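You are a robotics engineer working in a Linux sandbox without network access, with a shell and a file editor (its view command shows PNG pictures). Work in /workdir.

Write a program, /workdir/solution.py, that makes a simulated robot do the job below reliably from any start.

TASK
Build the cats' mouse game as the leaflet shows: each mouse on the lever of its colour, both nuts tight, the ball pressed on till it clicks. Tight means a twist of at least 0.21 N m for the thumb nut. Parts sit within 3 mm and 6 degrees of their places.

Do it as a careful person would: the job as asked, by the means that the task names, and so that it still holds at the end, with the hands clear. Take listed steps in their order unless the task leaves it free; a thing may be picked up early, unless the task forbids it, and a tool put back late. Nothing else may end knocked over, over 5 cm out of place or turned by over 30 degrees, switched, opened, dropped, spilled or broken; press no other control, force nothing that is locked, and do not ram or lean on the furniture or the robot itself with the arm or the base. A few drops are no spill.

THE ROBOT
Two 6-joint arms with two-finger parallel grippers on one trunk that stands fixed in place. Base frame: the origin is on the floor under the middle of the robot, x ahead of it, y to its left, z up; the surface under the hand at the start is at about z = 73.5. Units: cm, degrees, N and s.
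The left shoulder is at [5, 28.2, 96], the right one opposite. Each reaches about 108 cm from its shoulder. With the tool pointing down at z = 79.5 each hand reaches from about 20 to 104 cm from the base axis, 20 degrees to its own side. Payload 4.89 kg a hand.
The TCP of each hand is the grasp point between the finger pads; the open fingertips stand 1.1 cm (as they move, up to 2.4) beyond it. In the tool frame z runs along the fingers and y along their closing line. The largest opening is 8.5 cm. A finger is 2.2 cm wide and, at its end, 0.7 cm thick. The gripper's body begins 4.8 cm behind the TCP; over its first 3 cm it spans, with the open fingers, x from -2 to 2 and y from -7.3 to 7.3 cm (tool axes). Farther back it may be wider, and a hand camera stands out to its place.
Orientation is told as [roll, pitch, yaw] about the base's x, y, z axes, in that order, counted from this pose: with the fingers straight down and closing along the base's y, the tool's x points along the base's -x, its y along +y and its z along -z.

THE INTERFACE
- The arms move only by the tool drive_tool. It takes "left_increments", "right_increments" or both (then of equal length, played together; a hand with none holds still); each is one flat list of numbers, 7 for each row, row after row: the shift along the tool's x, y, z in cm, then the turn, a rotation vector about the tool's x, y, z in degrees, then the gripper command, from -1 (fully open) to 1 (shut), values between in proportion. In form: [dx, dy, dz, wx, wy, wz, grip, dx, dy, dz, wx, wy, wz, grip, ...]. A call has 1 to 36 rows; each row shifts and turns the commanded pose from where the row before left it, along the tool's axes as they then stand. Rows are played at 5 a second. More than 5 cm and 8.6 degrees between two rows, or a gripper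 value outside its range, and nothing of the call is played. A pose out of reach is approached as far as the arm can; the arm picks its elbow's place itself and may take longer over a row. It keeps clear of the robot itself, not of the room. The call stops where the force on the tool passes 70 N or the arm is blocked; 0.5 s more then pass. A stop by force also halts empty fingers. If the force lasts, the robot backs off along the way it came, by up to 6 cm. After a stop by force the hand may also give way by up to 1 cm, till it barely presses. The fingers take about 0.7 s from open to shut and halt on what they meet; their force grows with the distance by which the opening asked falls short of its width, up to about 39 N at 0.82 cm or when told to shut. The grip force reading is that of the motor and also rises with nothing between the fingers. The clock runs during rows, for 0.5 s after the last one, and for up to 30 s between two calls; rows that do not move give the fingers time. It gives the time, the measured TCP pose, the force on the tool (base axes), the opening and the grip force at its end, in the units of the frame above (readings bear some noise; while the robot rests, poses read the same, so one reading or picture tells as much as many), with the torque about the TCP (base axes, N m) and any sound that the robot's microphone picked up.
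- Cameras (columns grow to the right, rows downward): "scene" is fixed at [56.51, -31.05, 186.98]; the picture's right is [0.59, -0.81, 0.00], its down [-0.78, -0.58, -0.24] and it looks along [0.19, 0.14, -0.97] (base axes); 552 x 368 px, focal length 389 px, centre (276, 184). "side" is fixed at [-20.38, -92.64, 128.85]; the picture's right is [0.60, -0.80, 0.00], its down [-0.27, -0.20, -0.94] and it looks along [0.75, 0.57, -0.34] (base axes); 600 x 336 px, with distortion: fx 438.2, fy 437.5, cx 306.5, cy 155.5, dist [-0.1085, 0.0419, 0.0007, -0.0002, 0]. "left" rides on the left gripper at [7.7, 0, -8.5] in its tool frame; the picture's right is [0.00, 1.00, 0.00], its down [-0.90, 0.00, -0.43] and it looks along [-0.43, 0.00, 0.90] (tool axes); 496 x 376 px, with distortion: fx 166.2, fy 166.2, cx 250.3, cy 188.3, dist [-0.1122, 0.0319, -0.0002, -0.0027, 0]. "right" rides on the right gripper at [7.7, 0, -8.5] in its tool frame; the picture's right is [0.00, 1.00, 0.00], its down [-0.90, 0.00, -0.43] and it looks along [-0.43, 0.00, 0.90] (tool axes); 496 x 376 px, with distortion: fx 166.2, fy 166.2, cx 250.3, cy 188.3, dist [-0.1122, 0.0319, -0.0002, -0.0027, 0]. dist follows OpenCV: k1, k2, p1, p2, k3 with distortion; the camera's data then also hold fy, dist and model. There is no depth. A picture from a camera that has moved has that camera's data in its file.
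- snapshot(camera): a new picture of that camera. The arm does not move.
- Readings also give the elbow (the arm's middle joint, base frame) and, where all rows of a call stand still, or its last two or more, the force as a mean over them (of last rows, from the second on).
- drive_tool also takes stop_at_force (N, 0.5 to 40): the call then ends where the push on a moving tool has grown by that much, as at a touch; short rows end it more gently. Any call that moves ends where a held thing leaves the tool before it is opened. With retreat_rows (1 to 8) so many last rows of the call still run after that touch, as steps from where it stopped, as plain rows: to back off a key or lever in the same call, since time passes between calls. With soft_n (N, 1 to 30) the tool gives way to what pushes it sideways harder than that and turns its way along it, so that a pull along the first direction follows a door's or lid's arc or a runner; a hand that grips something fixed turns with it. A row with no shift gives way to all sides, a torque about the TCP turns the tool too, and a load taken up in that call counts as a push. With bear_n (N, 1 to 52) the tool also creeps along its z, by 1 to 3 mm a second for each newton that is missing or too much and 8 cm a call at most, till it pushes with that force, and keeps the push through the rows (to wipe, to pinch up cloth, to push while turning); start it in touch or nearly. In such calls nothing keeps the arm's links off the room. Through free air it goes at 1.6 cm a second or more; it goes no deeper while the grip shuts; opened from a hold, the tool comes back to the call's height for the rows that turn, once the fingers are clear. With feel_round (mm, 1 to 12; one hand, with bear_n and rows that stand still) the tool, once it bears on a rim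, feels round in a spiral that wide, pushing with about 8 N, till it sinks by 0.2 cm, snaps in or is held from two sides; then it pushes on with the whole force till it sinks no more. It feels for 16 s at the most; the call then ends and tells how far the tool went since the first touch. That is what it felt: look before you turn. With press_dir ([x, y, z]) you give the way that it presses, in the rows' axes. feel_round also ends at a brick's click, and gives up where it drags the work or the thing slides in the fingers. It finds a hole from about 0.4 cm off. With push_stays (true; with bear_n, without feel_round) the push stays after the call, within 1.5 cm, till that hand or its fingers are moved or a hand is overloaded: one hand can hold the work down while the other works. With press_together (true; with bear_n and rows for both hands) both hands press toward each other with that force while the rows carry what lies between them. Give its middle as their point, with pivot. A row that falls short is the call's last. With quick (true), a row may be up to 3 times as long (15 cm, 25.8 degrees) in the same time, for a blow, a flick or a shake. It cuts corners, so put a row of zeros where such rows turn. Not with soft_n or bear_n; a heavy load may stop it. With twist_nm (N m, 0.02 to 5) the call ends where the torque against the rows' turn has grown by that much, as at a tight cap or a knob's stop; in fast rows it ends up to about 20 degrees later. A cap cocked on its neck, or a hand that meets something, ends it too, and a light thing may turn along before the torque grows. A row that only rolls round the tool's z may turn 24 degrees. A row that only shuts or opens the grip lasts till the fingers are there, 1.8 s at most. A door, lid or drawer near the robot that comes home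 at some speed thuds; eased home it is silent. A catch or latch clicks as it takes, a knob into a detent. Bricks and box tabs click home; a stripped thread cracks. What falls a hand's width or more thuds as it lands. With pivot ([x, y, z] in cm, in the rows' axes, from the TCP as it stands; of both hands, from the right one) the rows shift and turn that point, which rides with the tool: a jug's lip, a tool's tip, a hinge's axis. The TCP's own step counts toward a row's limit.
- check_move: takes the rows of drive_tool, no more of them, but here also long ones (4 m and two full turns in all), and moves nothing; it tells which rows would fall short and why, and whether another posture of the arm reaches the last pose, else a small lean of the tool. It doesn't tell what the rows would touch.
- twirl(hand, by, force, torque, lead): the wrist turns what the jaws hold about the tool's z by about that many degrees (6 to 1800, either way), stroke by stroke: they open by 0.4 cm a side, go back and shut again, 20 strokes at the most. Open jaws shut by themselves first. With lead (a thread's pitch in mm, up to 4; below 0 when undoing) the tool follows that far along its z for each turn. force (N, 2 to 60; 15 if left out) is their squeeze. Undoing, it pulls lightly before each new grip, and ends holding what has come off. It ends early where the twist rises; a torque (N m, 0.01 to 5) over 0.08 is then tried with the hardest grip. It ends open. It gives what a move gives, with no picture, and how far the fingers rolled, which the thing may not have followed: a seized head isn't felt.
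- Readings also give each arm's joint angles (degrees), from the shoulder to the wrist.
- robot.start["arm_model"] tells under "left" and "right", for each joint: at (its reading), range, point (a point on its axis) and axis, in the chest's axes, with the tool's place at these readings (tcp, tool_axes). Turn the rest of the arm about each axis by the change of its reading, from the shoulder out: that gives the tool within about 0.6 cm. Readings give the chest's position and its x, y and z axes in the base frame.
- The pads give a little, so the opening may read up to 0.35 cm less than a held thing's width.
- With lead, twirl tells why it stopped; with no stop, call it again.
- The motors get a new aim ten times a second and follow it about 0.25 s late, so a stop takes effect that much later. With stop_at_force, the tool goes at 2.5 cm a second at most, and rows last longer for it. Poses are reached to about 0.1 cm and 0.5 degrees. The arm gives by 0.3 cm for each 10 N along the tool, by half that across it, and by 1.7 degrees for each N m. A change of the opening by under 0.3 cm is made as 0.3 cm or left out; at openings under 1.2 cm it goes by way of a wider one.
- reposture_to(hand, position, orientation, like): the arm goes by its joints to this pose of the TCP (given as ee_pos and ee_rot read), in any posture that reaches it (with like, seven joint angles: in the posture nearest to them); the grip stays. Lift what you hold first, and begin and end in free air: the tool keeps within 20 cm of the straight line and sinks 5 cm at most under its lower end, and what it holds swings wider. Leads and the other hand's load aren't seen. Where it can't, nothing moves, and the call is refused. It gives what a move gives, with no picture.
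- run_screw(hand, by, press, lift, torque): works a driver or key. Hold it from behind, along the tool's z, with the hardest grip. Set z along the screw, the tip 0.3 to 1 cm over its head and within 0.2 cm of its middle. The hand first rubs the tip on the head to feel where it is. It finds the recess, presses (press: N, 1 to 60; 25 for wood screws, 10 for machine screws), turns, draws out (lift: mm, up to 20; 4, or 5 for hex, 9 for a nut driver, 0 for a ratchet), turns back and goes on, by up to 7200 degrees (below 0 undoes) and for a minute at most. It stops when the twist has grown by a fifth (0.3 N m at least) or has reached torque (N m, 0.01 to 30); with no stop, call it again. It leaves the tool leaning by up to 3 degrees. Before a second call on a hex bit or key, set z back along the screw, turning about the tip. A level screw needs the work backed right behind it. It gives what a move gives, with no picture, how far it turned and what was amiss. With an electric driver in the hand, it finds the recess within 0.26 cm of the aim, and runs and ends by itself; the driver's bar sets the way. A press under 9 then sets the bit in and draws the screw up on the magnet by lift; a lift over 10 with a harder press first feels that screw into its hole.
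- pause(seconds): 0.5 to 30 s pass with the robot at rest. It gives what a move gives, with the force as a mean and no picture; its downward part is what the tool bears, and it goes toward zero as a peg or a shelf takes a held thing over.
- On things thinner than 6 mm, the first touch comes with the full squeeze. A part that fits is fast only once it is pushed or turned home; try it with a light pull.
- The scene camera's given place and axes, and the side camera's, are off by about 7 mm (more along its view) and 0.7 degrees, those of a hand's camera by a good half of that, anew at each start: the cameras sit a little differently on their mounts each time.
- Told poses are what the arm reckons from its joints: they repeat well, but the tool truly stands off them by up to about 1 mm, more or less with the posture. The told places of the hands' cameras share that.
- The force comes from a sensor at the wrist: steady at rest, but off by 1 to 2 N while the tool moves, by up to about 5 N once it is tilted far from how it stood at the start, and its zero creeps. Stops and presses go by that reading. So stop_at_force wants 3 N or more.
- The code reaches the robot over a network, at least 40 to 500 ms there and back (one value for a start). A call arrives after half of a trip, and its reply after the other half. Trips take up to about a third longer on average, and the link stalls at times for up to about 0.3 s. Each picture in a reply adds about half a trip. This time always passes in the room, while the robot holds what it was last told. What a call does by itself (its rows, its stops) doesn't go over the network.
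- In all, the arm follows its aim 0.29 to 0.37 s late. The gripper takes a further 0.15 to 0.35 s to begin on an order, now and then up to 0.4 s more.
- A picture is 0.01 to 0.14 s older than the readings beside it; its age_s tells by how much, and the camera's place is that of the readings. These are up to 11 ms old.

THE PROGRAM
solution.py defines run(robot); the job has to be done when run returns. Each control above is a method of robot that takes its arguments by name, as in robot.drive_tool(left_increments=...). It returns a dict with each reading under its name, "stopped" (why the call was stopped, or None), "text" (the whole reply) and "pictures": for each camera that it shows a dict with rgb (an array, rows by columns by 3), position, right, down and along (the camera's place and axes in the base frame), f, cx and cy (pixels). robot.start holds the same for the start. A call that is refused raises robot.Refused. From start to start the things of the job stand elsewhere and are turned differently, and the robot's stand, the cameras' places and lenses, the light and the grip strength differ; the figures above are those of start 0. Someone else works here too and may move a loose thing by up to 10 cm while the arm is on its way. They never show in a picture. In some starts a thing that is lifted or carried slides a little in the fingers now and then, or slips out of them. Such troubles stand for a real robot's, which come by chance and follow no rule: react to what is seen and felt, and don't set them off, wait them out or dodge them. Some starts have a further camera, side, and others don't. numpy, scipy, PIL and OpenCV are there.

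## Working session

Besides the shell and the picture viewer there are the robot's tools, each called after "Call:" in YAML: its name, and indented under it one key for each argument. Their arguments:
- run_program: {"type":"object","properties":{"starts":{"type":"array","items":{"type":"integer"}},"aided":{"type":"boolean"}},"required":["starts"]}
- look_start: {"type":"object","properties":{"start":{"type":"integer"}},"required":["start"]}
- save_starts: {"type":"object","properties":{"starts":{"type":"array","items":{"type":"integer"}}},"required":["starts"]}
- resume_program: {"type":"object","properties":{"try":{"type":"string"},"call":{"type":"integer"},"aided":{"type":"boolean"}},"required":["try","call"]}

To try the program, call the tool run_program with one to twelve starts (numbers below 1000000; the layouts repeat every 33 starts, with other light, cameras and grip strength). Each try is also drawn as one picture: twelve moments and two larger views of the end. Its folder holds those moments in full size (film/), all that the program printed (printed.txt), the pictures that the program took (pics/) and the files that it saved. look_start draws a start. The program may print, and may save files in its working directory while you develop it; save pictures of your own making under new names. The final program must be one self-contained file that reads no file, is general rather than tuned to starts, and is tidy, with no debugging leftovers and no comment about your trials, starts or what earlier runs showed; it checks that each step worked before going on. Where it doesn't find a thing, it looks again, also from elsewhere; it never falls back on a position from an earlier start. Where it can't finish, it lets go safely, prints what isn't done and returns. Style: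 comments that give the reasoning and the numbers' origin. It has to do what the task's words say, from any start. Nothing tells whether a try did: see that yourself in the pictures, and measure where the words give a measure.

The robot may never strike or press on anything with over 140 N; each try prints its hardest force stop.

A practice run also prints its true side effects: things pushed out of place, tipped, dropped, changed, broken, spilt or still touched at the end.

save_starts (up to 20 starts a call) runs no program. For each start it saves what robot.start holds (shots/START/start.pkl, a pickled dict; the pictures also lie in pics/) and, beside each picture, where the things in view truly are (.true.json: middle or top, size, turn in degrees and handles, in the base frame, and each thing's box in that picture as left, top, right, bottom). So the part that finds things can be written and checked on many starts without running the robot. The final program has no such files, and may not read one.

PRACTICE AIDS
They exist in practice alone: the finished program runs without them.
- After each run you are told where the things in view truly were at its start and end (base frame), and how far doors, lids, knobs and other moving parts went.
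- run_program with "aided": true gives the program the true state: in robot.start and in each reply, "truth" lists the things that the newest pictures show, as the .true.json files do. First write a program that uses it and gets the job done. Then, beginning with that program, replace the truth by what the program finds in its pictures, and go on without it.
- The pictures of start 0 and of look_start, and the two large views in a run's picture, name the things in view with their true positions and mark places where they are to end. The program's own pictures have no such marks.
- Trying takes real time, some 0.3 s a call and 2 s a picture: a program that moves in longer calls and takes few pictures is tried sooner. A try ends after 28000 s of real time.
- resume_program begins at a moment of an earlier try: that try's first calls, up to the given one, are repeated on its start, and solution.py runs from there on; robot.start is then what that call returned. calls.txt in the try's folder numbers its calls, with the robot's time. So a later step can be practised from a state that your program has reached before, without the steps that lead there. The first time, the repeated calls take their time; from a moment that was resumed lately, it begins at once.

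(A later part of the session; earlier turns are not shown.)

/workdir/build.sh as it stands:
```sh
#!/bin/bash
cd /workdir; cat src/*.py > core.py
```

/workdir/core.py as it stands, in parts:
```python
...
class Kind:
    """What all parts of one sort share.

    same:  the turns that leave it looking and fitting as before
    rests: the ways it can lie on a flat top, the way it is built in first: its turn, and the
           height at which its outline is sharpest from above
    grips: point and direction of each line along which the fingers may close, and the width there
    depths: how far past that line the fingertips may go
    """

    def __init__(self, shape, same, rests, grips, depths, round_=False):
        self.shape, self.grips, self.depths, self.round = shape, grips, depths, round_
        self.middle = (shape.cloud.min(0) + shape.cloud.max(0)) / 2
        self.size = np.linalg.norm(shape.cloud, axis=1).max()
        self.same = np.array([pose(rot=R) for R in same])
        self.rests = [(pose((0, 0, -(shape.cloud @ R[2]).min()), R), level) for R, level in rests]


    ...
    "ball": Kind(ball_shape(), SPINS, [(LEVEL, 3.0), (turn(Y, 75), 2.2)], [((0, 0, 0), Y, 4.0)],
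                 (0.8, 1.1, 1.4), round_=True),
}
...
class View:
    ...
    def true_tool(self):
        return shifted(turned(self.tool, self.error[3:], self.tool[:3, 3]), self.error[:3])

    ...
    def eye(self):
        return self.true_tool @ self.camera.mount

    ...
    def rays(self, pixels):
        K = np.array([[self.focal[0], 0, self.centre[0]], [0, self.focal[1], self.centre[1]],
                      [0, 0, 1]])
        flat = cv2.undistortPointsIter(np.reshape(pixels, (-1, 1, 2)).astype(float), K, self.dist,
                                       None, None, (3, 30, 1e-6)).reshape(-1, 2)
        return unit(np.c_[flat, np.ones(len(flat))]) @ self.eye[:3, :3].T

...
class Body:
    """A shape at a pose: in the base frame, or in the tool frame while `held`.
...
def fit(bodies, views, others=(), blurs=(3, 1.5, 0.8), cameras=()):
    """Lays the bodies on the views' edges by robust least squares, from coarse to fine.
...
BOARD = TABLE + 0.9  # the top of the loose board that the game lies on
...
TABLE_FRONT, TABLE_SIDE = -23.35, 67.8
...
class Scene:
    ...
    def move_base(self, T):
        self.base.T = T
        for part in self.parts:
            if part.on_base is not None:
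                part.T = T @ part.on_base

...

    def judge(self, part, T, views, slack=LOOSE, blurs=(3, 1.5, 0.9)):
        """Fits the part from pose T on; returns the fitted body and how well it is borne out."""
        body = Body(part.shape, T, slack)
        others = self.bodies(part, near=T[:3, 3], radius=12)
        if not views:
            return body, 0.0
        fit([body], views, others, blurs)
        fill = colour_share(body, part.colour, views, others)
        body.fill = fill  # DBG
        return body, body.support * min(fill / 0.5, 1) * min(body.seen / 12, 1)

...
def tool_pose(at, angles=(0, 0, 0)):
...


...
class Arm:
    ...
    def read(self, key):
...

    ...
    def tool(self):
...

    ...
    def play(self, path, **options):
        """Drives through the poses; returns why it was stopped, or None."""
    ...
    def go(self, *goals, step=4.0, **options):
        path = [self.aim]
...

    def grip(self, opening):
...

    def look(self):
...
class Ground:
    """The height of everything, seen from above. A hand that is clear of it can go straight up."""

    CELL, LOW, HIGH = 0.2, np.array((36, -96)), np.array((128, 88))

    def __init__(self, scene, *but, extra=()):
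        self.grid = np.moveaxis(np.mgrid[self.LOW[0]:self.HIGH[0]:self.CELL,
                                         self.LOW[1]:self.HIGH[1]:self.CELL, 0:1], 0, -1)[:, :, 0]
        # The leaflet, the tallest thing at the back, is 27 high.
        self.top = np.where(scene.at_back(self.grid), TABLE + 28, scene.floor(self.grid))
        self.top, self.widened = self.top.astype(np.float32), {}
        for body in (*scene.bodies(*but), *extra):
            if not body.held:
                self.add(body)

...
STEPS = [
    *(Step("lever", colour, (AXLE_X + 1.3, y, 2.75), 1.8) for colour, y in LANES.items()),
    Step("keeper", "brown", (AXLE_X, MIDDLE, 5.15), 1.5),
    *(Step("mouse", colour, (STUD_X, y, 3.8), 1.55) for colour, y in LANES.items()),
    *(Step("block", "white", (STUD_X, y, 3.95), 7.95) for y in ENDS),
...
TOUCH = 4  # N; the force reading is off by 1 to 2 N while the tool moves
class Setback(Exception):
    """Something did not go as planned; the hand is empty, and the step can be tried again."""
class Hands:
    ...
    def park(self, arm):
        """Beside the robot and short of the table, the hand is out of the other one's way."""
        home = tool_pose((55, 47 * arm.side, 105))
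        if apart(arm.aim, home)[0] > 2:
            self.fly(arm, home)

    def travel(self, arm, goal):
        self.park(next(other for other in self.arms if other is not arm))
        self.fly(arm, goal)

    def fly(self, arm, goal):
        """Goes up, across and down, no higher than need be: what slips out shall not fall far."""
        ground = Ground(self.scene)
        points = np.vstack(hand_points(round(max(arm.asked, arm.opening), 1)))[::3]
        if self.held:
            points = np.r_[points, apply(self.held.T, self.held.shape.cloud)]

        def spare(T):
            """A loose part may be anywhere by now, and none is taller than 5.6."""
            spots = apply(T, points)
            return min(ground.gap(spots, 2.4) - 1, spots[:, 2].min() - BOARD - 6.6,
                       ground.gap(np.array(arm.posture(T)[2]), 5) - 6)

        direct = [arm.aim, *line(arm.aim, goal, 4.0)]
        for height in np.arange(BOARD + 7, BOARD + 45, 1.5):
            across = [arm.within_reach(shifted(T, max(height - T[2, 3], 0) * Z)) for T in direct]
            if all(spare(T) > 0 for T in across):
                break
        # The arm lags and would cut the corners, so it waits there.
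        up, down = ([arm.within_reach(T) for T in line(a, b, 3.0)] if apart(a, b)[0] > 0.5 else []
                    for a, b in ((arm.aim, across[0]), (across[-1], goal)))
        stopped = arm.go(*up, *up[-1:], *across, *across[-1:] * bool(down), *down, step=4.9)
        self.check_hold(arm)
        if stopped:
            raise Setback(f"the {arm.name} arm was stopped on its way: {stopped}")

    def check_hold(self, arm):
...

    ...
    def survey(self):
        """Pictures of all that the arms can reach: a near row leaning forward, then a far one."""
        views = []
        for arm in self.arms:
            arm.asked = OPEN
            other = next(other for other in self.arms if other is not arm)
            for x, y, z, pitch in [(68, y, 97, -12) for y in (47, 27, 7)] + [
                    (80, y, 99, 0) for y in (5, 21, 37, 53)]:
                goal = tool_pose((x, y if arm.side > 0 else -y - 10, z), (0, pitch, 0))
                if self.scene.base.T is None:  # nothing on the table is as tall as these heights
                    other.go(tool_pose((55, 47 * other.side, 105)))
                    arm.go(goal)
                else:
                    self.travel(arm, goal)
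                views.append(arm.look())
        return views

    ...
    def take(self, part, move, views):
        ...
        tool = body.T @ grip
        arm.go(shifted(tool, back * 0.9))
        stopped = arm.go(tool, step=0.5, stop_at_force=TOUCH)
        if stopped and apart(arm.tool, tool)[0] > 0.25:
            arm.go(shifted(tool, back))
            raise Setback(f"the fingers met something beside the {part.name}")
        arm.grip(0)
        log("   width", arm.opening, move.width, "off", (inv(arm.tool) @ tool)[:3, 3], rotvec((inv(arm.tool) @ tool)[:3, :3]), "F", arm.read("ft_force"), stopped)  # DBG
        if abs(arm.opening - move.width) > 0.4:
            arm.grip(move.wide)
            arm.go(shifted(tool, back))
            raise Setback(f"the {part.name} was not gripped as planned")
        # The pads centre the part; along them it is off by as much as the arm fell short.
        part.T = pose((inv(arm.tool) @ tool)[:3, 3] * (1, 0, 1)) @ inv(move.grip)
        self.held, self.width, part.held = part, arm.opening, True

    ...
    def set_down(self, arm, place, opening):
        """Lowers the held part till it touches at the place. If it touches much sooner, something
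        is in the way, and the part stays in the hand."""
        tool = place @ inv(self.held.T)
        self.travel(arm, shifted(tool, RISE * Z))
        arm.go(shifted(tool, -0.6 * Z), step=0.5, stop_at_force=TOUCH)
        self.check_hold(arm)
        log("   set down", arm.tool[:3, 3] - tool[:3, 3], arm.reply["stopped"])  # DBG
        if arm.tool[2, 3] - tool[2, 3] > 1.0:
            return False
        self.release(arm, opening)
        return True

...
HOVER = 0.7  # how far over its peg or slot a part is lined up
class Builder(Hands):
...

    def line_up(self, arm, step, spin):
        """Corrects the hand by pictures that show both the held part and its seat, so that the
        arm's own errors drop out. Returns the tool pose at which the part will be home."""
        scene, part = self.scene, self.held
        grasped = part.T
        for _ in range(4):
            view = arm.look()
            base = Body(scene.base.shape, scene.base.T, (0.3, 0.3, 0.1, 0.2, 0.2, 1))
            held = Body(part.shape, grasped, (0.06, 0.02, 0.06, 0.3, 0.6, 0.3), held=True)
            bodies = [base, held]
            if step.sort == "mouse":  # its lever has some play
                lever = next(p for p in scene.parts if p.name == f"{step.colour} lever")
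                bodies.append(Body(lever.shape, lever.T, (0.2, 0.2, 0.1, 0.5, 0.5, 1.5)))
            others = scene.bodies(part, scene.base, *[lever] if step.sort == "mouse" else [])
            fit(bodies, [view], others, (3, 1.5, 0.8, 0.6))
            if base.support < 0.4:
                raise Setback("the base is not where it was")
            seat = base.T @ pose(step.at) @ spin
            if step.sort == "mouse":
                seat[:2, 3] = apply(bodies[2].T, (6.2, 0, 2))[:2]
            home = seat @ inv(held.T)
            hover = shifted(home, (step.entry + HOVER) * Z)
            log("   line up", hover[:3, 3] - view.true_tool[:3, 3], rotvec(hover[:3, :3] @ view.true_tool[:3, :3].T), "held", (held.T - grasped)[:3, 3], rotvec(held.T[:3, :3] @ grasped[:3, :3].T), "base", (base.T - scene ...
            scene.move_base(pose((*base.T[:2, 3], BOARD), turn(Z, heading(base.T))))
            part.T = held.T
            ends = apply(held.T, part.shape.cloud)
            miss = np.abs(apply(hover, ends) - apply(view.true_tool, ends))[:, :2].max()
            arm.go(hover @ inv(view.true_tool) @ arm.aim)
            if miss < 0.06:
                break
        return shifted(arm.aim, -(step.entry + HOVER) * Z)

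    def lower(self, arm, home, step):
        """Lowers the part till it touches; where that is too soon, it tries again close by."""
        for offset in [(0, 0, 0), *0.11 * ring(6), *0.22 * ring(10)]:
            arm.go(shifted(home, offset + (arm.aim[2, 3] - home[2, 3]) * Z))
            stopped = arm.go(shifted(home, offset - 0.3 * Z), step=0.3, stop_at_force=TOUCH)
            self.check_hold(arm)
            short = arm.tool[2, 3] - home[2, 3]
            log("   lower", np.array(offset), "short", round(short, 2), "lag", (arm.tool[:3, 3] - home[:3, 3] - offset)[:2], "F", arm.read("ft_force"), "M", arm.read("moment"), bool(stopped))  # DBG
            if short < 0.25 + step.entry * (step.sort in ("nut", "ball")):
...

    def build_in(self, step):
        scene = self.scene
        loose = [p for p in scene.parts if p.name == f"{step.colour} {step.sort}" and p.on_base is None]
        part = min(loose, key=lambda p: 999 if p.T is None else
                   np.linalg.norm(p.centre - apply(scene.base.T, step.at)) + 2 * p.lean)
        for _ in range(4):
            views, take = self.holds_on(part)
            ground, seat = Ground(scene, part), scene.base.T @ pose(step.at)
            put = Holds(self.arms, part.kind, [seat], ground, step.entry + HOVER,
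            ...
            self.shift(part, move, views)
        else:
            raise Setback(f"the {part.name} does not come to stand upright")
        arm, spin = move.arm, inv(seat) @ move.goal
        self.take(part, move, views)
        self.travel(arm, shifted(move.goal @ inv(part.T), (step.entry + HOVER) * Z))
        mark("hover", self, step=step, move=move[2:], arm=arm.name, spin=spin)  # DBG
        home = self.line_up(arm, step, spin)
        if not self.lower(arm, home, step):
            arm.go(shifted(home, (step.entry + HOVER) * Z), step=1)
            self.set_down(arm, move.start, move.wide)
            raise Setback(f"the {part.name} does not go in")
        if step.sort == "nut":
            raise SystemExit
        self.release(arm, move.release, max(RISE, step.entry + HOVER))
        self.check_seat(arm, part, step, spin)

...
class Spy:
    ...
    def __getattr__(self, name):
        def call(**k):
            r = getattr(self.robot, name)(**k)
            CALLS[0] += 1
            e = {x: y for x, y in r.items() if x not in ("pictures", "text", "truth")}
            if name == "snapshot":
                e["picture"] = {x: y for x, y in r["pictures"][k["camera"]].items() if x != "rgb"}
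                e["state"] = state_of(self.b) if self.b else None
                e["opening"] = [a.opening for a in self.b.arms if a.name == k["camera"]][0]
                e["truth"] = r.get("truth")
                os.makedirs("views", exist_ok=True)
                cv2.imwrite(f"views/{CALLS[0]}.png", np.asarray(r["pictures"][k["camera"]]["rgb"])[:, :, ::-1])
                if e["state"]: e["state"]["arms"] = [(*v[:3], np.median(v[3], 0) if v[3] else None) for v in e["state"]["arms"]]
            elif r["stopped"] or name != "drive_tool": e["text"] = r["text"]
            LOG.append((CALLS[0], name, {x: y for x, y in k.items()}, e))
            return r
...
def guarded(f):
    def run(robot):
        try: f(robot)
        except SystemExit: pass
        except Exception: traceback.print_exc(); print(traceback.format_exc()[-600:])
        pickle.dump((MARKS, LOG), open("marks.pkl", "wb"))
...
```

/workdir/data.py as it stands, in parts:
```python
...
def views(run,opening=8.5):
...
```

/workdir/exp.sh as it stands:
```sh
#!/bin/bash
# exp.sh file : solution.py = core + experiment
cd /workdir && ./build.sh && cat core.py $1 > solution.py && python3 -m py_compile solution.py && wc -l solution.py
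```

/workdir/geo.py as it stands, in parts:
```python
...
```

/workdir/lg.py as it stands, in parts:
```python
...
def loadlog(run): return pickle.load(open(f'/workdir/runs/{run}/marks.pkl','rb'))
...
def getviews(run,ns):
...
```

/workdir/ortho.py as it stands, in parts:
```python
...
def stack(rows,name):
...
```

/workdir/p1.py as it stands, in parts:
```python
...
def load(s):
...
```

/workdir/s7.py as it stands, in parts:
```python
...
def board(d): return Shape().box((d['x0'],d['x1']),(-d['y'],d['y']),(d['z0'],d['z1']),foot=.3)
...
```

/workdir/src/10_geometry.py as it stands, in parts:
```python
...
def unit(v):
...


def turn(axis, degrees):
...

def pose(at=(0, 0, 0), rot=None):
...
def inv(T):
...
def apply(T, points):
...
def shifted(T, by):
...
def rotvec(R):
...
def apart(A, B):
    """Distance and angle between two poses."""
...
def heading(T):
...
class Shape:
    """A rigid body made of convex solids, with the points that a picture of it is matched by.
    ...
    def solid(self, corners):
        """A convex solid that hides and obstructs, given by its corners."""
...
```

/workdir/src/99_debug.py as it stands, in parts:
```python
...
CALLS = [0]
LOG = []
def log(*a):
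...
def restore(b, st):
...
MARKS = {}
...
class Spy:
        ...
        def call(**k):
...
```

View /workdir/tmp/a.png

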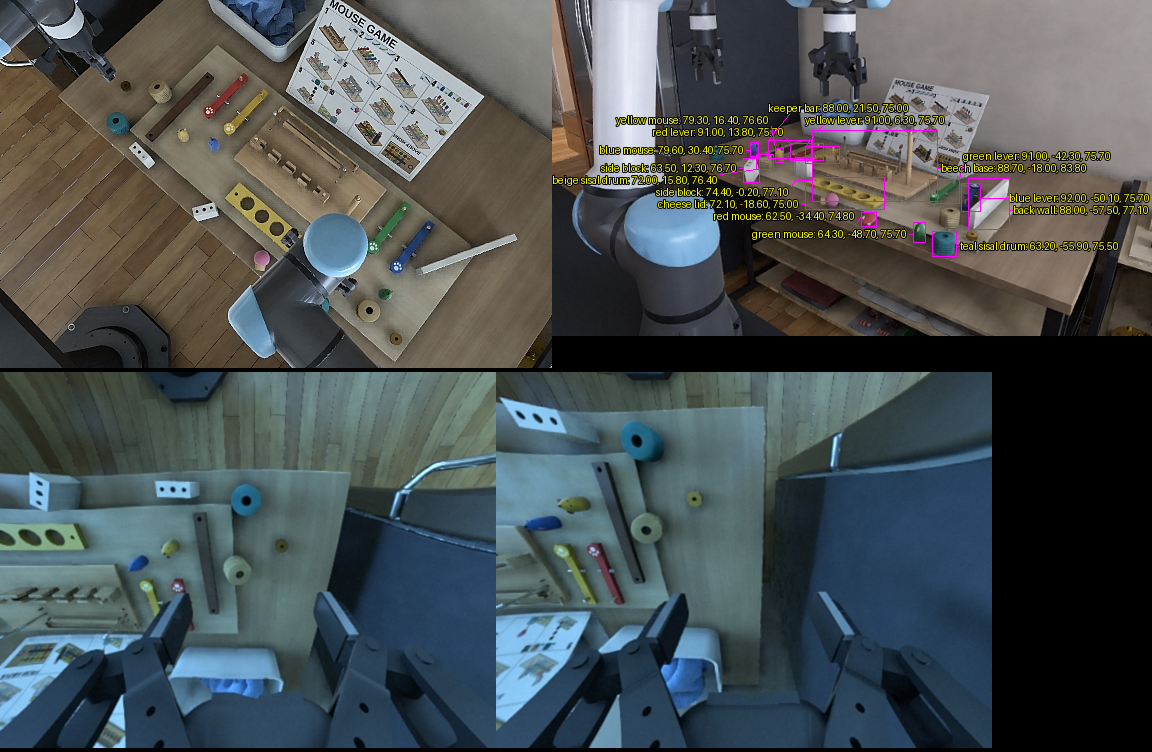

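```bash
cd /workdir && python3 - <<'E'
from lg import *
from ortho import stack
import data,json
M,L=loadlog('009_start8')
V=getviews('009_start8',[l[0] for l in L if l[1]=='snapshot'][:14])
for v in V: print(v.n,v.hand,v.eye[:3,3],end=' | ')
v=V[6]
for px in[(282,108),(400,98),(490,82),(284,200),(340,65),(338,95)]:
    r=v.rays(np.array(px,float))[0]; e=v.eye[:3,3]
    print(px,r,'floor',e+r*(0-e[2])/r[2],'y=58',e+r*(58-e[1])/r[1],'y=62',e+r*(62-e[1])/r[1])
g=lambda v: np.clip(255*(v.rgb[:,:,::-1]/255.)**.7,0,255).astype(np.uint8)
W=data.views('008_start2'); W3=data.views('008_start4')
stack([[g(V[0]),g(V[7]),g(V[13])],[g(W[2]),g(W[3]),g(W3[13])]],'a')
E
```

```text
3 left [ 58.73  47.06 103.73] | 6 left [ 58.73  26.97 103.71] | 9 left [ 58.78   7.04 103.63] | 12 left [ 72.37   5.01 107.44] | 15 left [ 72.33  21.13 107.42] | 18 left [ 72.33  37.06 107.51] | 21 left [ 72.37  46.9  107.46] | 24 right [ 58.64 -57.01 103.68] | 27 right [ 58.64 -37.03 103.67] | 30 right [ 58.68 -17.01 103.62] | 33 right [ 72.23 -15.03 107.45] | 36 right [ 72.31 -30.93 107.42] | 39 right [ 72.27 -46.89 107.43] | 42 right [ 72.27 -63.08 107.45] | (282, 108) [-0.02  0.17 -0.99] floor [70.35 65.27  0.  ] y=58 [71.15 58.   42.54] y=62 [70.71 62.   19.15]
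(400, 98) [-0.07  0.65 -0.76] floor [ 62.63 138.78   0.  ] y=58 [71.19 58.   94.48] y=62 [70.77 62.   89.8 ]
(490, 82) [-0.09  0.79 -0.61] floor [ 56.94 184.91   0.  ] y=58 [71.13 58.   98.82] y=62 [70.68 62.   95.7 ]
(284, 200) [ 0.48  0.19 -0.86] floor [132.98  70.61   0.  ] y=58 [100.75  58.    57.15] y=62 [110.97  62.    39.03]
(340, 65) [-0.21  0.42 -0.89] floor [46.87 97.32  0.  ] y=58 [66.76 58.   83.8 ] y=62 [64.73 62.   75.28]
(338, 95) [-0.08  0.43 -0.9 ] floor [62.36 98.65  0.  ] y=58 [70.22 58.   84.41] y=62 [69.45 62.   76.1 ]
```

View /workdir/tmp/a.png

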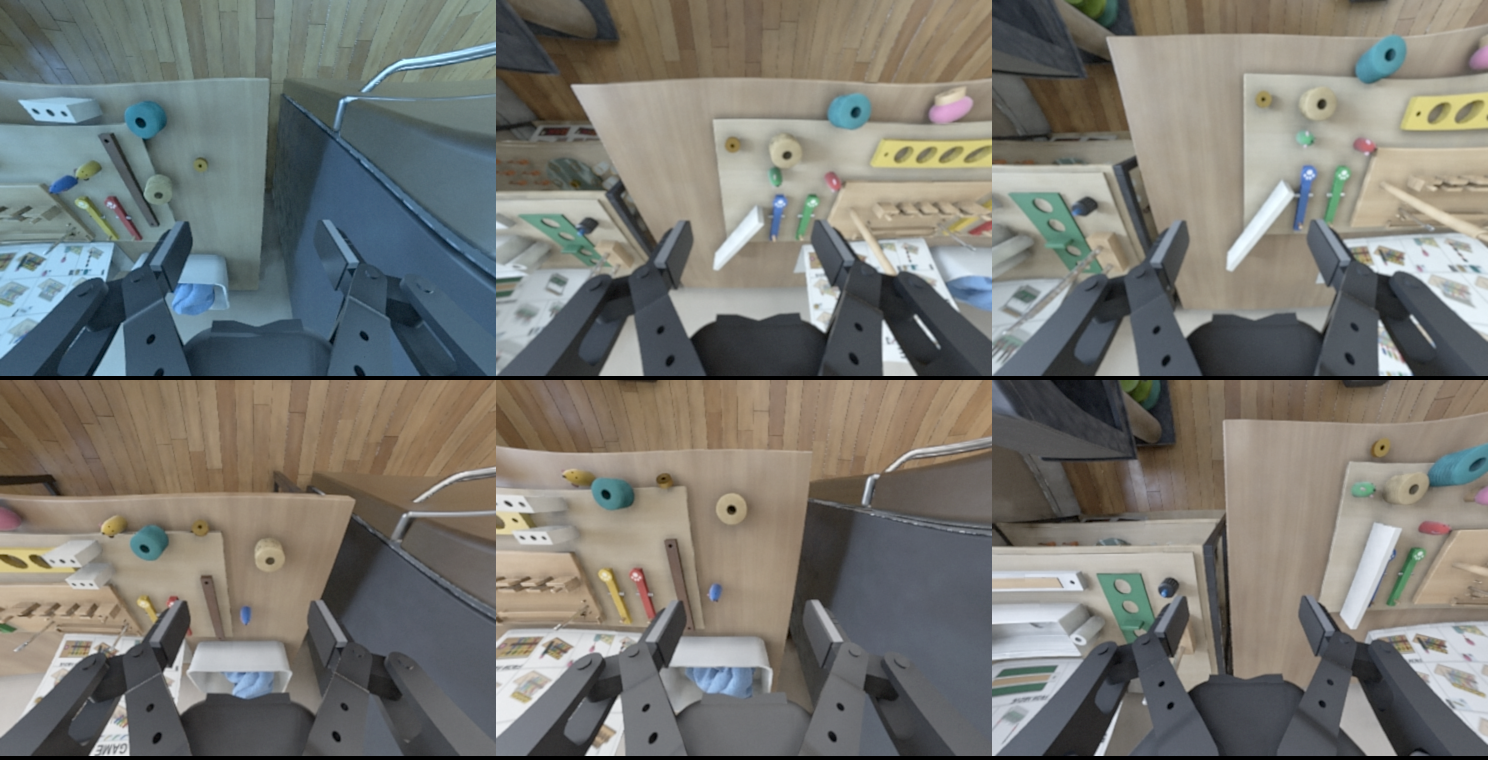

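```bash
cd /workdir && python3 - <<'E'
from lg import *
V=getviews('009_start8',[3,21,18,6])
def plane(v,a,b):
    r=v.rays(np.array([a,b],float)); n=np.cross(*r); return n[:2]/np.linalg.norm(n[:2]),v.eye[:2,3]
(n1,e1),(n2,e2)=plane(V[0],(300,108),(420,195)),plane(V[1],(300,106),(490,82))
print(np.linalg.solve([n1,n2],[n1@e1,n2@e2]), V[0].state['board'])
M,L=loadlog('009_start8'); print(M[55]['board'][:3,3])
E
cat >> src/99_debug.py <<'E'
def resumed(robot, run, call):
    """Builder in the state of the last mark or snapshot up to this call."""
    M, L = pickle.load(open(f"/workdir/runs/{run}/marks.pkl", "rb"))
    start = pickle.load(open("/workdir/shots/0/start.pkl", "rb"))
    class R:
        def __getattr__(self, name): return getattr(robot, name)
    r = R(); r.start = start
    b = Builder(r)
    if call in M: st = M[call]
    else:
        st = [l for l in L if l[0] <= call and l[1] == "snapshot"][-1][3]["state"]
        st["arms"] = [(*v[:3], [v[3]] * 9) for v in st["arms"]]
    restore(b, st); CALLS[0] = call
    MARKS.update({k: v for k, v in M.items() if k <= call}); LOG.extend(l for l in L if l[0] <= call)
    for a in b.arms:
        a.reply = [l for l in L if l[0] <= call and l[1] != "snapshot"][-1][3]
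        if call not in M: a.aim = a.tool
    return b, st
E
cat > exp/ball.py <<'E'
@guarded
def run(robot):
    b,st=resumed(robot,'009_start2',64); a=b.arms[0]
    for w in (4.3,3.9,3.5,3.1,2.7,2.3,1.5,0):
        a.grip(w); log(w,a.opening,a.read('gripper_force'),a.read('ft_force'))
        if w in(3.9,3.1,0): a.look()
    a.go(shifted(a.aim,4*Z)); log(a.opening); a.look()
    a.go(shifted(a.aim,-4*Z)); a.grip(5.5); a.look()
E
./exp.sh exp/ball.py
```

```text
[70.04 67.83] None
[ 83.96 -17.77  74.36]
1693 solution.py
```

Call:
resume_program:
  try: "009_start2"
  call: 64

```text
start 2: the program ran to its end; ended at 147 s after 16 calls; force stops 0; side effects: none; picture: runs/010_start2/film.png
truly, at the start (base frame, cm): beech base middle [93.7, -3.0, 83.8], turned -90.0 degrees; red lever middle [96.0, 28.8, 75.7], turned -90.0 degrees; red mouse middle [68.1, -46.1, 75.7], turned -65.0 degrees; yellow lever middle [96.0, 21.3, 75.7], turned -90.0 degrees; yellow mouse middle [69.6, 23.3, 75.7], turned -158.0 degrees; green lever middle [96.0, -27.3, 75.7], turned -90.0 degrees; green mouse middle [81.2, -39.0, 76.6], turned -95.0 degrees; blue lever middle [96.0, -34.8, 75.7], turned -90.0 degrees; blue mouse middle [93.9, 46.1, 75.7], turned -136.0 degrees; keeper bar middle [93.8, 38.1, 75.0], turned 1.0 degrees; back wall middle [93.0, -42.5, 77.1], turned 0.0 degrees; side block middle [73.9, 14.8, 77.1], turned 0.0 degrees; side block middle [79.4, 14.8, 77.1], turned 0.0 degrees; cheese lid middle [77.1, -3.6, 75.0], turned -90.0 degrees; beige sisal drum middle [75.5, 50.6, 75.5], turned -163.0 degrees; teal sisal drum middle [70.5, -23.8, 76.2], turned -133.0 degrees
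truly, at the end (base frame, cm): beech base middle [93.7, -3.0, 83.8], turned -90.0 degrees; red lever middle [96.0, 28.8, 75.7], turned -90.0 degrees; red mouse middle [68.1, -46.1, 75.7], turned -65.0 degrees; yellow lever middle [96.0, 21.3, 75.7], turned -90.0 degrees; yellow mouse middle [69.6, 23.3, 75.7], turned -158.0 degrees; green lever middle [96.0, -27.3, 75.7], turned -90.0 degrees; green mouse middle [81.2, -39.0, 76.6], turned -95.0 degrees; blue lever middle [96.0, -34.8, 75.7], turned -90.0 degrees; blue mouse middle [93.9, 46.1, 75.7], turned -136.0 degrees; keeper bar middle [93.8, 38.1, 75.0], turned 1.0 degrees; back wall middle [93.0, -42.5, 77.1], turned 0.0 degrees; side block middle [73.9, 14.8, 77.1], turned 0.0 degrees; side block middle [79.4, 14.8, 77.1], turned 0.0 degrees; cheese lid middle [77.1, -3.6, 75.0], turned -90.0 degrees; beige sisal drum middle [75.5, 50.6, 75.5], turned -163.0 degrees; teal sisal drum middle [70.5, -23.8, 76.2], turned -133.0 degrees
[65] 4.3 4.3 0.1 [-0.1 -0.4 -0.3]
[66] 3.9 3.92 0.0 [ 0.1 -0.5 -0.2]
[68] 3.5 3.53 2.9 [ 0.1 -0.6  0.4]
[69] 3.1 3.18 6.4 [-0.4 -0.2  2.8]
[71] 2.7 2.97 8.6 [-0.2 -0.1  2.7]
[72] 2.3 2.69 21.3 [-0.4  0.4  2.9]
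[73] 1.5 2.48 45.7 [-0.4  0.2  2.8]
[74] 0 2.48 45.1 [-0.3  0.3  2.8]
[76] 2.48
```

```bash
cd /workdir && python3 - <<'E'
import cv2,numpy as np
from ortho import stack
ims=[cv2.resize(cv2.imread(f'runs/010_start2/views/{n}.png')[150:300,170:330],None,fx=2.2,fy=2.2,interpolation=cv2.INTER_CUBIC) for n in (67,70,75,77,80)]
stack([ims],'a')
E
```

```text
(no output)
```

View /workdir/tmp/a.png

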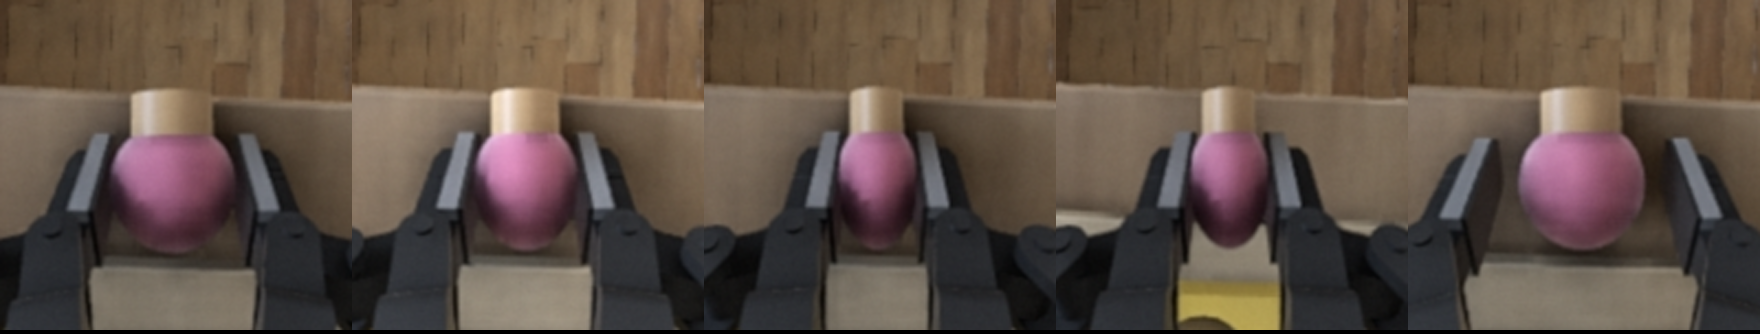

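```bash
cd /workdir && cat >> src/99_debug.py <<'E'
def extra(r):
    return [l for l in r["text"].split("\n") if not l.startswith(("time", "left", "right", "chest", "hardest", "stops so"))]
E
cat > exp/feel.py <<'E'
@guarded
def run(robot):
    b,st=resumed(robot,'009_start8',207); a=b.arms[1]
    home=shifted(a.aim,-(1.55+HOVER)*Z)
    def show(t): log(t,f"t={a.reply['time']:.1f}",a.tool[:3,3]-home[:3,3],rotvec(a.tool[:3,:3]@home[:3,:3].T),a.read('ft_force'),a.opening,extra(a.reply))
    for off in ((0.2,0,0),(0,0.2,0),(-.15,-.15,0)):
        a.go(shifted(home,np.array(off)+2.3*Z)); show('hover')
        a.go(shifted(home,np.array(off)),step=.3,stop_at_force=4); show('touch')
        a.play([a.aim]*2,bear_n=8,feel_round=4,press_dir=[float(x) for x in -a.aim[2,:3]]); show('feel')
        a.look()
        a.go(shifted(a.aim,0.8*Z),step=.2); show('pull'); a.look()
        a.go(shifted(a.aim,1.4*Z),step=.2); show('pull'); a.look()
E
./exp.sh exp/feel.py
```

```text
1699 solution.py
```

Call:
resume_program:
  try: "009_start8"
  call: 207

```text
start 8: the program ran to its end; ended at 455 s after 24 calls; force stops 0; side effects: mg mouse red is still touched; picture: runs/011_start8/film.png
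truly, at the start (base frame, cm): beech base middle [88.7, -18.0, 83.8], turned -90.0 degrees; red lever middle [91.0, 13.8, 75.7], turned -90.0 degrees; red mouse middle [78.2, -39.4, 76.6], turned -171.0 degrees; yellow lever middle [91.0, 6.3, 75.7], turned -90.0 degrees; yellow mouse middle [74.7, 14.3, 76.6], turned -157.0 degrees; green lever middle [91.0, -42.3, 75.7], turned -90.0 degrees; green mouse middle [77.2, -51.6, 76.6], turned 178.0 degrees; blue lever middle [91.0, -49.8, 75.7], turned -90.0 degrees; blue mouse middle [78.2, 6.3, 76.6], turned -90.0 degrees; keeper bar middle [80.4, 21.1, 75.0], turned -179.0 degrees; back wall middle [97.4, -60.5, 77.1], turned -30.0 degrees; side block middle [63.4, -4.8, 76.2], turned -124.0 degrees; side block middle [63.5, 18.2, 76.2], turned -4.0 degrees; cheese lid middle [72.1, -18.6, 75.0], turned -90.0 degrees; beige sisal drum middle [79.8, 27.7, 76.3], turned 90.0 degrees; teal sisal drum middle [64.6, -40.9, 76.0], turned -32.0 degrees
truly, at the end (base frame, cm): beech base middle [82.3, -18.2, 83.8], turned -90.0 degrees; red lever middle [80.6, -6.2, 78.6], turned -90.0 degrees; red mouse middle [86.9, -6.2, 82.9], turned -172.0 degrees; yellow lever middle [80.6, -11.1, 78.6], turned -90.0 degrees; yellow mouse middle [74.7, 14.3, 76.6], turned -157.0 degrees; green lever middle [80.6, -16.1, 78.6], turned -90.0 degrees; green mouse middle [77.2, -51.6, 76.6], turned 178.0 degrees; blue lever middle [80.5, -21.1, 78.6], turned -90.0 degrees; blue mouse middle [78.2, 6.3, 76.6], turned -90.0 degrees; keeper bar middle [79.3, -13.7, 79.7], turned -90.0 degrees; back wall middle [97.4, -60.5, 77.1], turned -30.0 degrees; side block middle [63.4, -4.8, 76.2], turned -124.0 degrees; side block middle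 [63.5, 18.2, 76.2], turned -4.0 degrees; cheese lid middle [78.0, -71.8, 74.1], turned -180.0 degrees; beige sisal drum middle [79.8, 27.7, 76.3], turned 90.0 degrees; teal sisal drum middle [64.5, -40.9, 76.0], turned -32.0 degrees
[208] hover t=419.2 [0.21 0.04 2.25] [0. 0. 0.] [-0.9  0.5 -0.8] 2.64 []
[209] touch t=420.9 [0.14 0.04 1.67] [0. 0. 0.] [-1.  -0.1  0.2] 2.64 ["stopped in row 5 (right hand): the force on the tool changed by as much as was asked; the commanded pose now lies on the row's line, as far along as the tool got"]
[210] feel t=424.1 [0.15 0.09 0.28] [-0.04  0.22  0.02] [-0.6  0.5  0.3] 2.64 ['the right tool went since the first touch: [0.0, 0.02, -1.38]', 'stopped in row 2 (right hand): it sank and bears again, or is held from two sides; the commanded pose is now the measured one']
[212] pull t=426.1 [0.15 0.08 1.02] [-0.04  0.22  0.02] [-0.8 -0.1 -0.8] 2.64 []
[214] pull t=428.9 [0.19 0.1  2.37] [-0.04  0.22  0.02] [-0.6  0.  -1.1] 2.64 []
[216] hover t=430.2 [0.07 0.23 2.26] [-0.04  0.22  0.02] [-0.3  0.1 -0.8] 2.64 []
[217] touch t=431.8 [0.07 0.25 1.71] [-0.04  0.22  0.02] [-0.9 -0.1  0.7] 2.64 ["stopped in row 4 (right hand): the force on the tool changed by as much as was asked; the commanded pose now lies on the row's line, as far along as the tool got"]
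[218] feel t=435.1 [0.1  0.18 0.26] [0. 0. 0.] [-0.7  0.1  0.7] 2.64 ['the right tool went since the first touch: [0.01, -0.04, -1.4]', 'stopped in row 2 (right hand): it sank and bears again, or is held from two sides; the commanded pose is now the measured one']
[220] pull t=437.1 [0.09 0.17 1.04] [0. 0. 0.] [-0.7  0.3 -0.9] 2.64 []
[222] pull t=439.9 [0.13 0.16 2.44] [ 0.1  -0.03  0.  ] [-0.6  0.  -1.2] 2.64 []
[224] hover t=441.3 [-0.1  -0.18  2.29] [ 0.1  -0.03  0.  ] [-0.5  0.2 -0.4] 2.64 []
[225] touch t=442.8 [-0.12 -0.17  1.76] [0. 0. 0.] [-0.7  0.   0.7] 2.64 ["stopped in row 4 (right hand): the force on the tool changed by as much as was asked; the commanded pose now lies on the row's line, as far along as the tool got"]
[226] feel t=449.5 [0.12 0.08 0.27] [-0.29  0.08 -0.1 ] [-1.  -0.2  1.3] 2.64 ['the right tool went since the first touch: [0.23, 0.26, -1.49]', 'stopped in row 2 (right hand): it sank and bears again, or is held from two sides; the commanded pose is now the measured one']
[228] pull t=451.4 [0.09 0.09 1.02] [-0.29  0.08  0.  ] [-0.4  0.  -1. ] 2.64 []
[230] pull t=454.2 [0.16 0.12 2.39] [-0.29  0.08  0.  ] [-0.4  0.  -0.9] 2.64 []
```

```bash
cd /workdir && python3 - <<'E'
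def sub(f,*pairs):
    s=open(f).read()
    for a,b in pairs:
        assert a in s,(f,a); s=s.replace(a,b)
    open(f,'w').write(s)
open('ed.py','w').write('''def sub(f,*pairs):
    f='/workdir/src/'+f; s=open(f).read()
    for a,b in pairs:
        assert s.count(a)>=1,(f,a); s=s.replace(a,b)
    open(f,'w').write(s)
def cut(f,start,end,new):
    f='/workdir/src/'+f; s=open(f).read(); i=s.index(start); j=s.index(end,i+1) if end else len(s)
    open(f,'w').write(s[:i]+new+s[j:])
''')
from ed import *
s=open('src/10_geometry.py').read()
s+='''
    def squeezed(self, share):
        """The shape with that share of its size along y."""
        new, scale = Shape(), np.array((1, share, 1))
        edges, skin = self.edges, self.skin
        new.edges = np.c_[edges[:, :3] * scale, unit(edges[:, 3:6] * scale),
                          unit(edges[:, 6:9] / scale), unit(edges[:, 9:12] / scale), edges[:, 12:]]
        new.skin = np.c_[skin[:, :3] * scale, unit(skin[:, 3:6] / scale), skin[:, 6:]]
        for corners in self.corners:
            new.solid(corners * scale)
        return new
'''
open('src/10_geometry.py','w').write(s)
sub('20_parts.py',('''    depths: how far past that line the fingertips may go
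''','''    depths: how far past that line the fingertips may go
    give:  how much narrower it may become in the grip
'''),("round_=False):\n        self.shape, self.grips, self.depths, self.round = shape, grips, depths, round_\n","round_=False, give=0.0):\n        self.shape, self.grips, self.depths = shape, grips, depths\n        self.round, self.give = round_, give\n"),
("(0.8, 1.1, 1.4), round_=True)","(0.8, 1.1, 1.4), round_=True, give=1.7)"))
sub('45_scene.py',('''    def judge(''','''    def at_cabinet(self, points):
        """Whether points lie by the tall cabinet, whose side is some 15 from the table's left end."""
        x, y, _ = np.moveaxis(apply(inv(self.board.T), points), -1, 0)
        return (x > TABLE_FRONT - 4) & (y > TABLE_SIDE + 10)

    def judge('''))
sub('60_plan.py',("        self.top, self.widened = self.top.astype","        self.top[scene.at_cabinet(self.grid)] = 250\n        self.top, self.widened = self.top.astype"),("np.array((128, 88))","np.array((128, 92))"))
sub('65_steps.py',("y, 2.75), 1.8)","y, 2.82), 1.9)"),("MIDDLE, 5.15), 1.5","MIDDLE, 5.25), 1.5"),("y, 3.8), 1.55","y, 4.02), 1.5"))
sub('70_hands.py',('''        """Beside the robot and short of the table, the hand is out of the other one's way."""
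        home = tool_pose((55, 47 * arm.side, 105))
        if apart(arm.aim, home)[0] > 2:
            self.fly(arm, home)

    def travel(self, arm, goal):
        self.park(next(other for other in self.arms if other is not arm))
        self.fly(arm, goal)
''','''        """Beside the robot and short of the table, the hand is out of the other one's way."""
        home = tool_pose((48, 46 * arm.side, 106))
        if apart(arm.aim, home)[0] > 2:
            self.fly(arm, home)

    def travel(self, arm, goal):
        self.park(next(other for other in self.arms if other is not arm))
        self.fly(arm, goal)
'''),
('''shall not fall far."""
''','''shall not fall far."""
        if self.scene.base.T is None:  # the first looks are all taken from above the post's height
            arm.go(goal, goal)
            return
'''),
('''            other = next(other for other in self.arms if other is not arm)
            for x, y, z, pitch in [(68, y, 97, -12) for y in (47, 27, 7)] + [
                    (80, y, 99, 0) for y in (5, 21, 37, 53)]:
                goal = tool_pose((x, y if arm.side > 0 else -y - 10, z), (0, pitch, 0))
                if self.scene.base.T is None:  # nothing on the table is as tall as these heights
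                    other.go(tool_pose((55, 47 * other.side, 105)))
                    arm.go(goal)
                else:
                    self.travel(arm, goal)
''','''            # The forearm runs 13 outboard of the hand, and on the left a tall cabinet stands near.
            outer, inner = (39, 2) if arm.side > 0 else (-62, -14)
            for x, y, z, pitch in [*((68, y, 97, -12) for y in np.linspace(outer, inner, 3)),
                                   *((80, y, 99, 0) for y in np.linspace(inner, outer, 4))]:
                self.travel(arm, tool_pose((x, y, z), (0, pitch, 0)))
'''),
("if abs(arm.opening - move.width) > 0.4:","if not -0.4 < move.width - arm.opening < 0.4 + part.kind.give:"))
cut('80_build.py','    def line_up','    def build_in','''    def line_up(self, arm, step, spin):
        """Corrects the hand by a picture that shows both the held part and its seat, so that the
        arm's own errors drop out. Returns the tool pose at which the part will be home."""
        scene, part = self.scene, self.held
        grasped = part.T
        shape = part.shape.squeezed(arm.opening / part.kind.grips[0][2]) if part.kind.give else part.shape
        for _ in range(3):
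            view = arm.look()
            base = Body(scene.base.shape, scene.base.T, (0.3, 0.3, 0.1, 0.2, 0.2, 1))
            held = Body(shape, grasped, (0.06, 0.02, 0.06, 0.3, 0.6, 0.3), held=True)
            bodies = [base, held]
            if step.sort == "mouse":  # its lever has some play
                lever = next(p for p in scene.parts if p.name == f"{step.colour} lever")
                bodies.append(Body(lever.shape, lever.T, (0.2, 0.2, 0.1, 0.5, 0.5, 1.5)))
            others = scene.bodies(part, scene.base, *[lever] if step.sort == "mouse" else [])
            fit(bodies, [view], others, (3, 1.5, 0.8, 0.6))
            if base.support < 0.4:
                raise Setback("the base is not where it was")
            seat = base.T @ pose(step.at) @ spin
            if step.sort == "mouse":
                seat[:2, 3] = apply(bodies[2].T, (6.2, 0, 2))[:2]
            home = seat @ inv(held.T)
            hover = shifted(home, (step.entry + HOVER) * Z)
            log("   line up", hover[:3, 3] - view.true_tool[:3, 3], rotvec(hover[:3, :3] @ view.true_tool[:3, :3].T), "held", (held.T - grasped)[:3, 3], rotvec(held.T[:3, :3] @ grasped[:3, :3].T), "base", (base.T - scene.base.T)[:3, 3], rotvec(base.T[:3, :3] @ scene.base.T[:3, :3].T), "sup", np.array([b.support for b in bodies]), "lag", view.tool[:3, 3] - arm.aim[:3, 3])  # DBG
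            scene.move_base(pose((*base.T[:2, 3], BOARD), turn(Z, heading(base.T))))
            part.T = held.T
            ends = apply(held.T, part.shape.cloud)
            miss = np.abs(apply(hover, ends) - apply(view.true_tool, ends))[:, :2].max()
            arm.go(hover @ inv(view.true_tool) @ arm.aim)
            if miss < 0.25:
                break
        return shifted(arm.aim, -(step.entry + HOVER) * Z)

    def lower(self, arm, home, step):
        """Lowers the part till it touches; where that is too soon, the hand feels round."""
        for _ in range(4):
            stopped = arm.go(shifted(arm.aim, (home[2, 3] - arm.aim[2, 3] - 0.4) * Z), step=0.4,
                             stop_at_force=TOUCH)
            self.check_hold(arm)
            log("   lower", arm.tool[:3, 3] - home[:3, 3], "F", arm.read("ft_force"), "M", arm.read("moment"), bool(stopped))  # DBG
            if arm.tool[2, 3] - home[2, 3] < 0.4 + step.entry * (step.sort in ("nut", "ball")):
                return True
            arm.play([arm.aim] * 2, bear_n=9, feel_round=4, press_dir=list(-arm.aim[2, :3]))
            self.check_hold(arm)
            log("   feel", arm.tool[:3, 3] - home[:3, 3], "F", arm.read("ft_force"), [x[:90] for x in extra(arm.reply)])  # DBG
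            if arm.tool[2, 3] - home[2, 3] < 0.4:
                return True
        return False

''')
sub('80_build.py',('''        if not self.lower(arm, home, step):
''','''        if step.sort == "nut":
            raise SystemExit
        if not self.lower(arm, home, step):
'''),('''        if step.sort == "nut":
            raise SystemExit
        self.release''','''        self.release'''))
sub('99_debug.py',("except Exception: traceback.print_exc(); print(traceback.format_exc()[-600:])","except Exception: print(traceback.format_exc()[-400:])"),
("            LOG.append(","            for x in r:\n                if 'leant' in x or 'blocked' in str(r.get('stopped')) and x == 'stopped': log('!!!!', x, r['stopped'])\n            LOG.append("))
E
./build.sh && cp core.py solution.py && python3 -m py_compile solution.py
```

```text
(no output)
```

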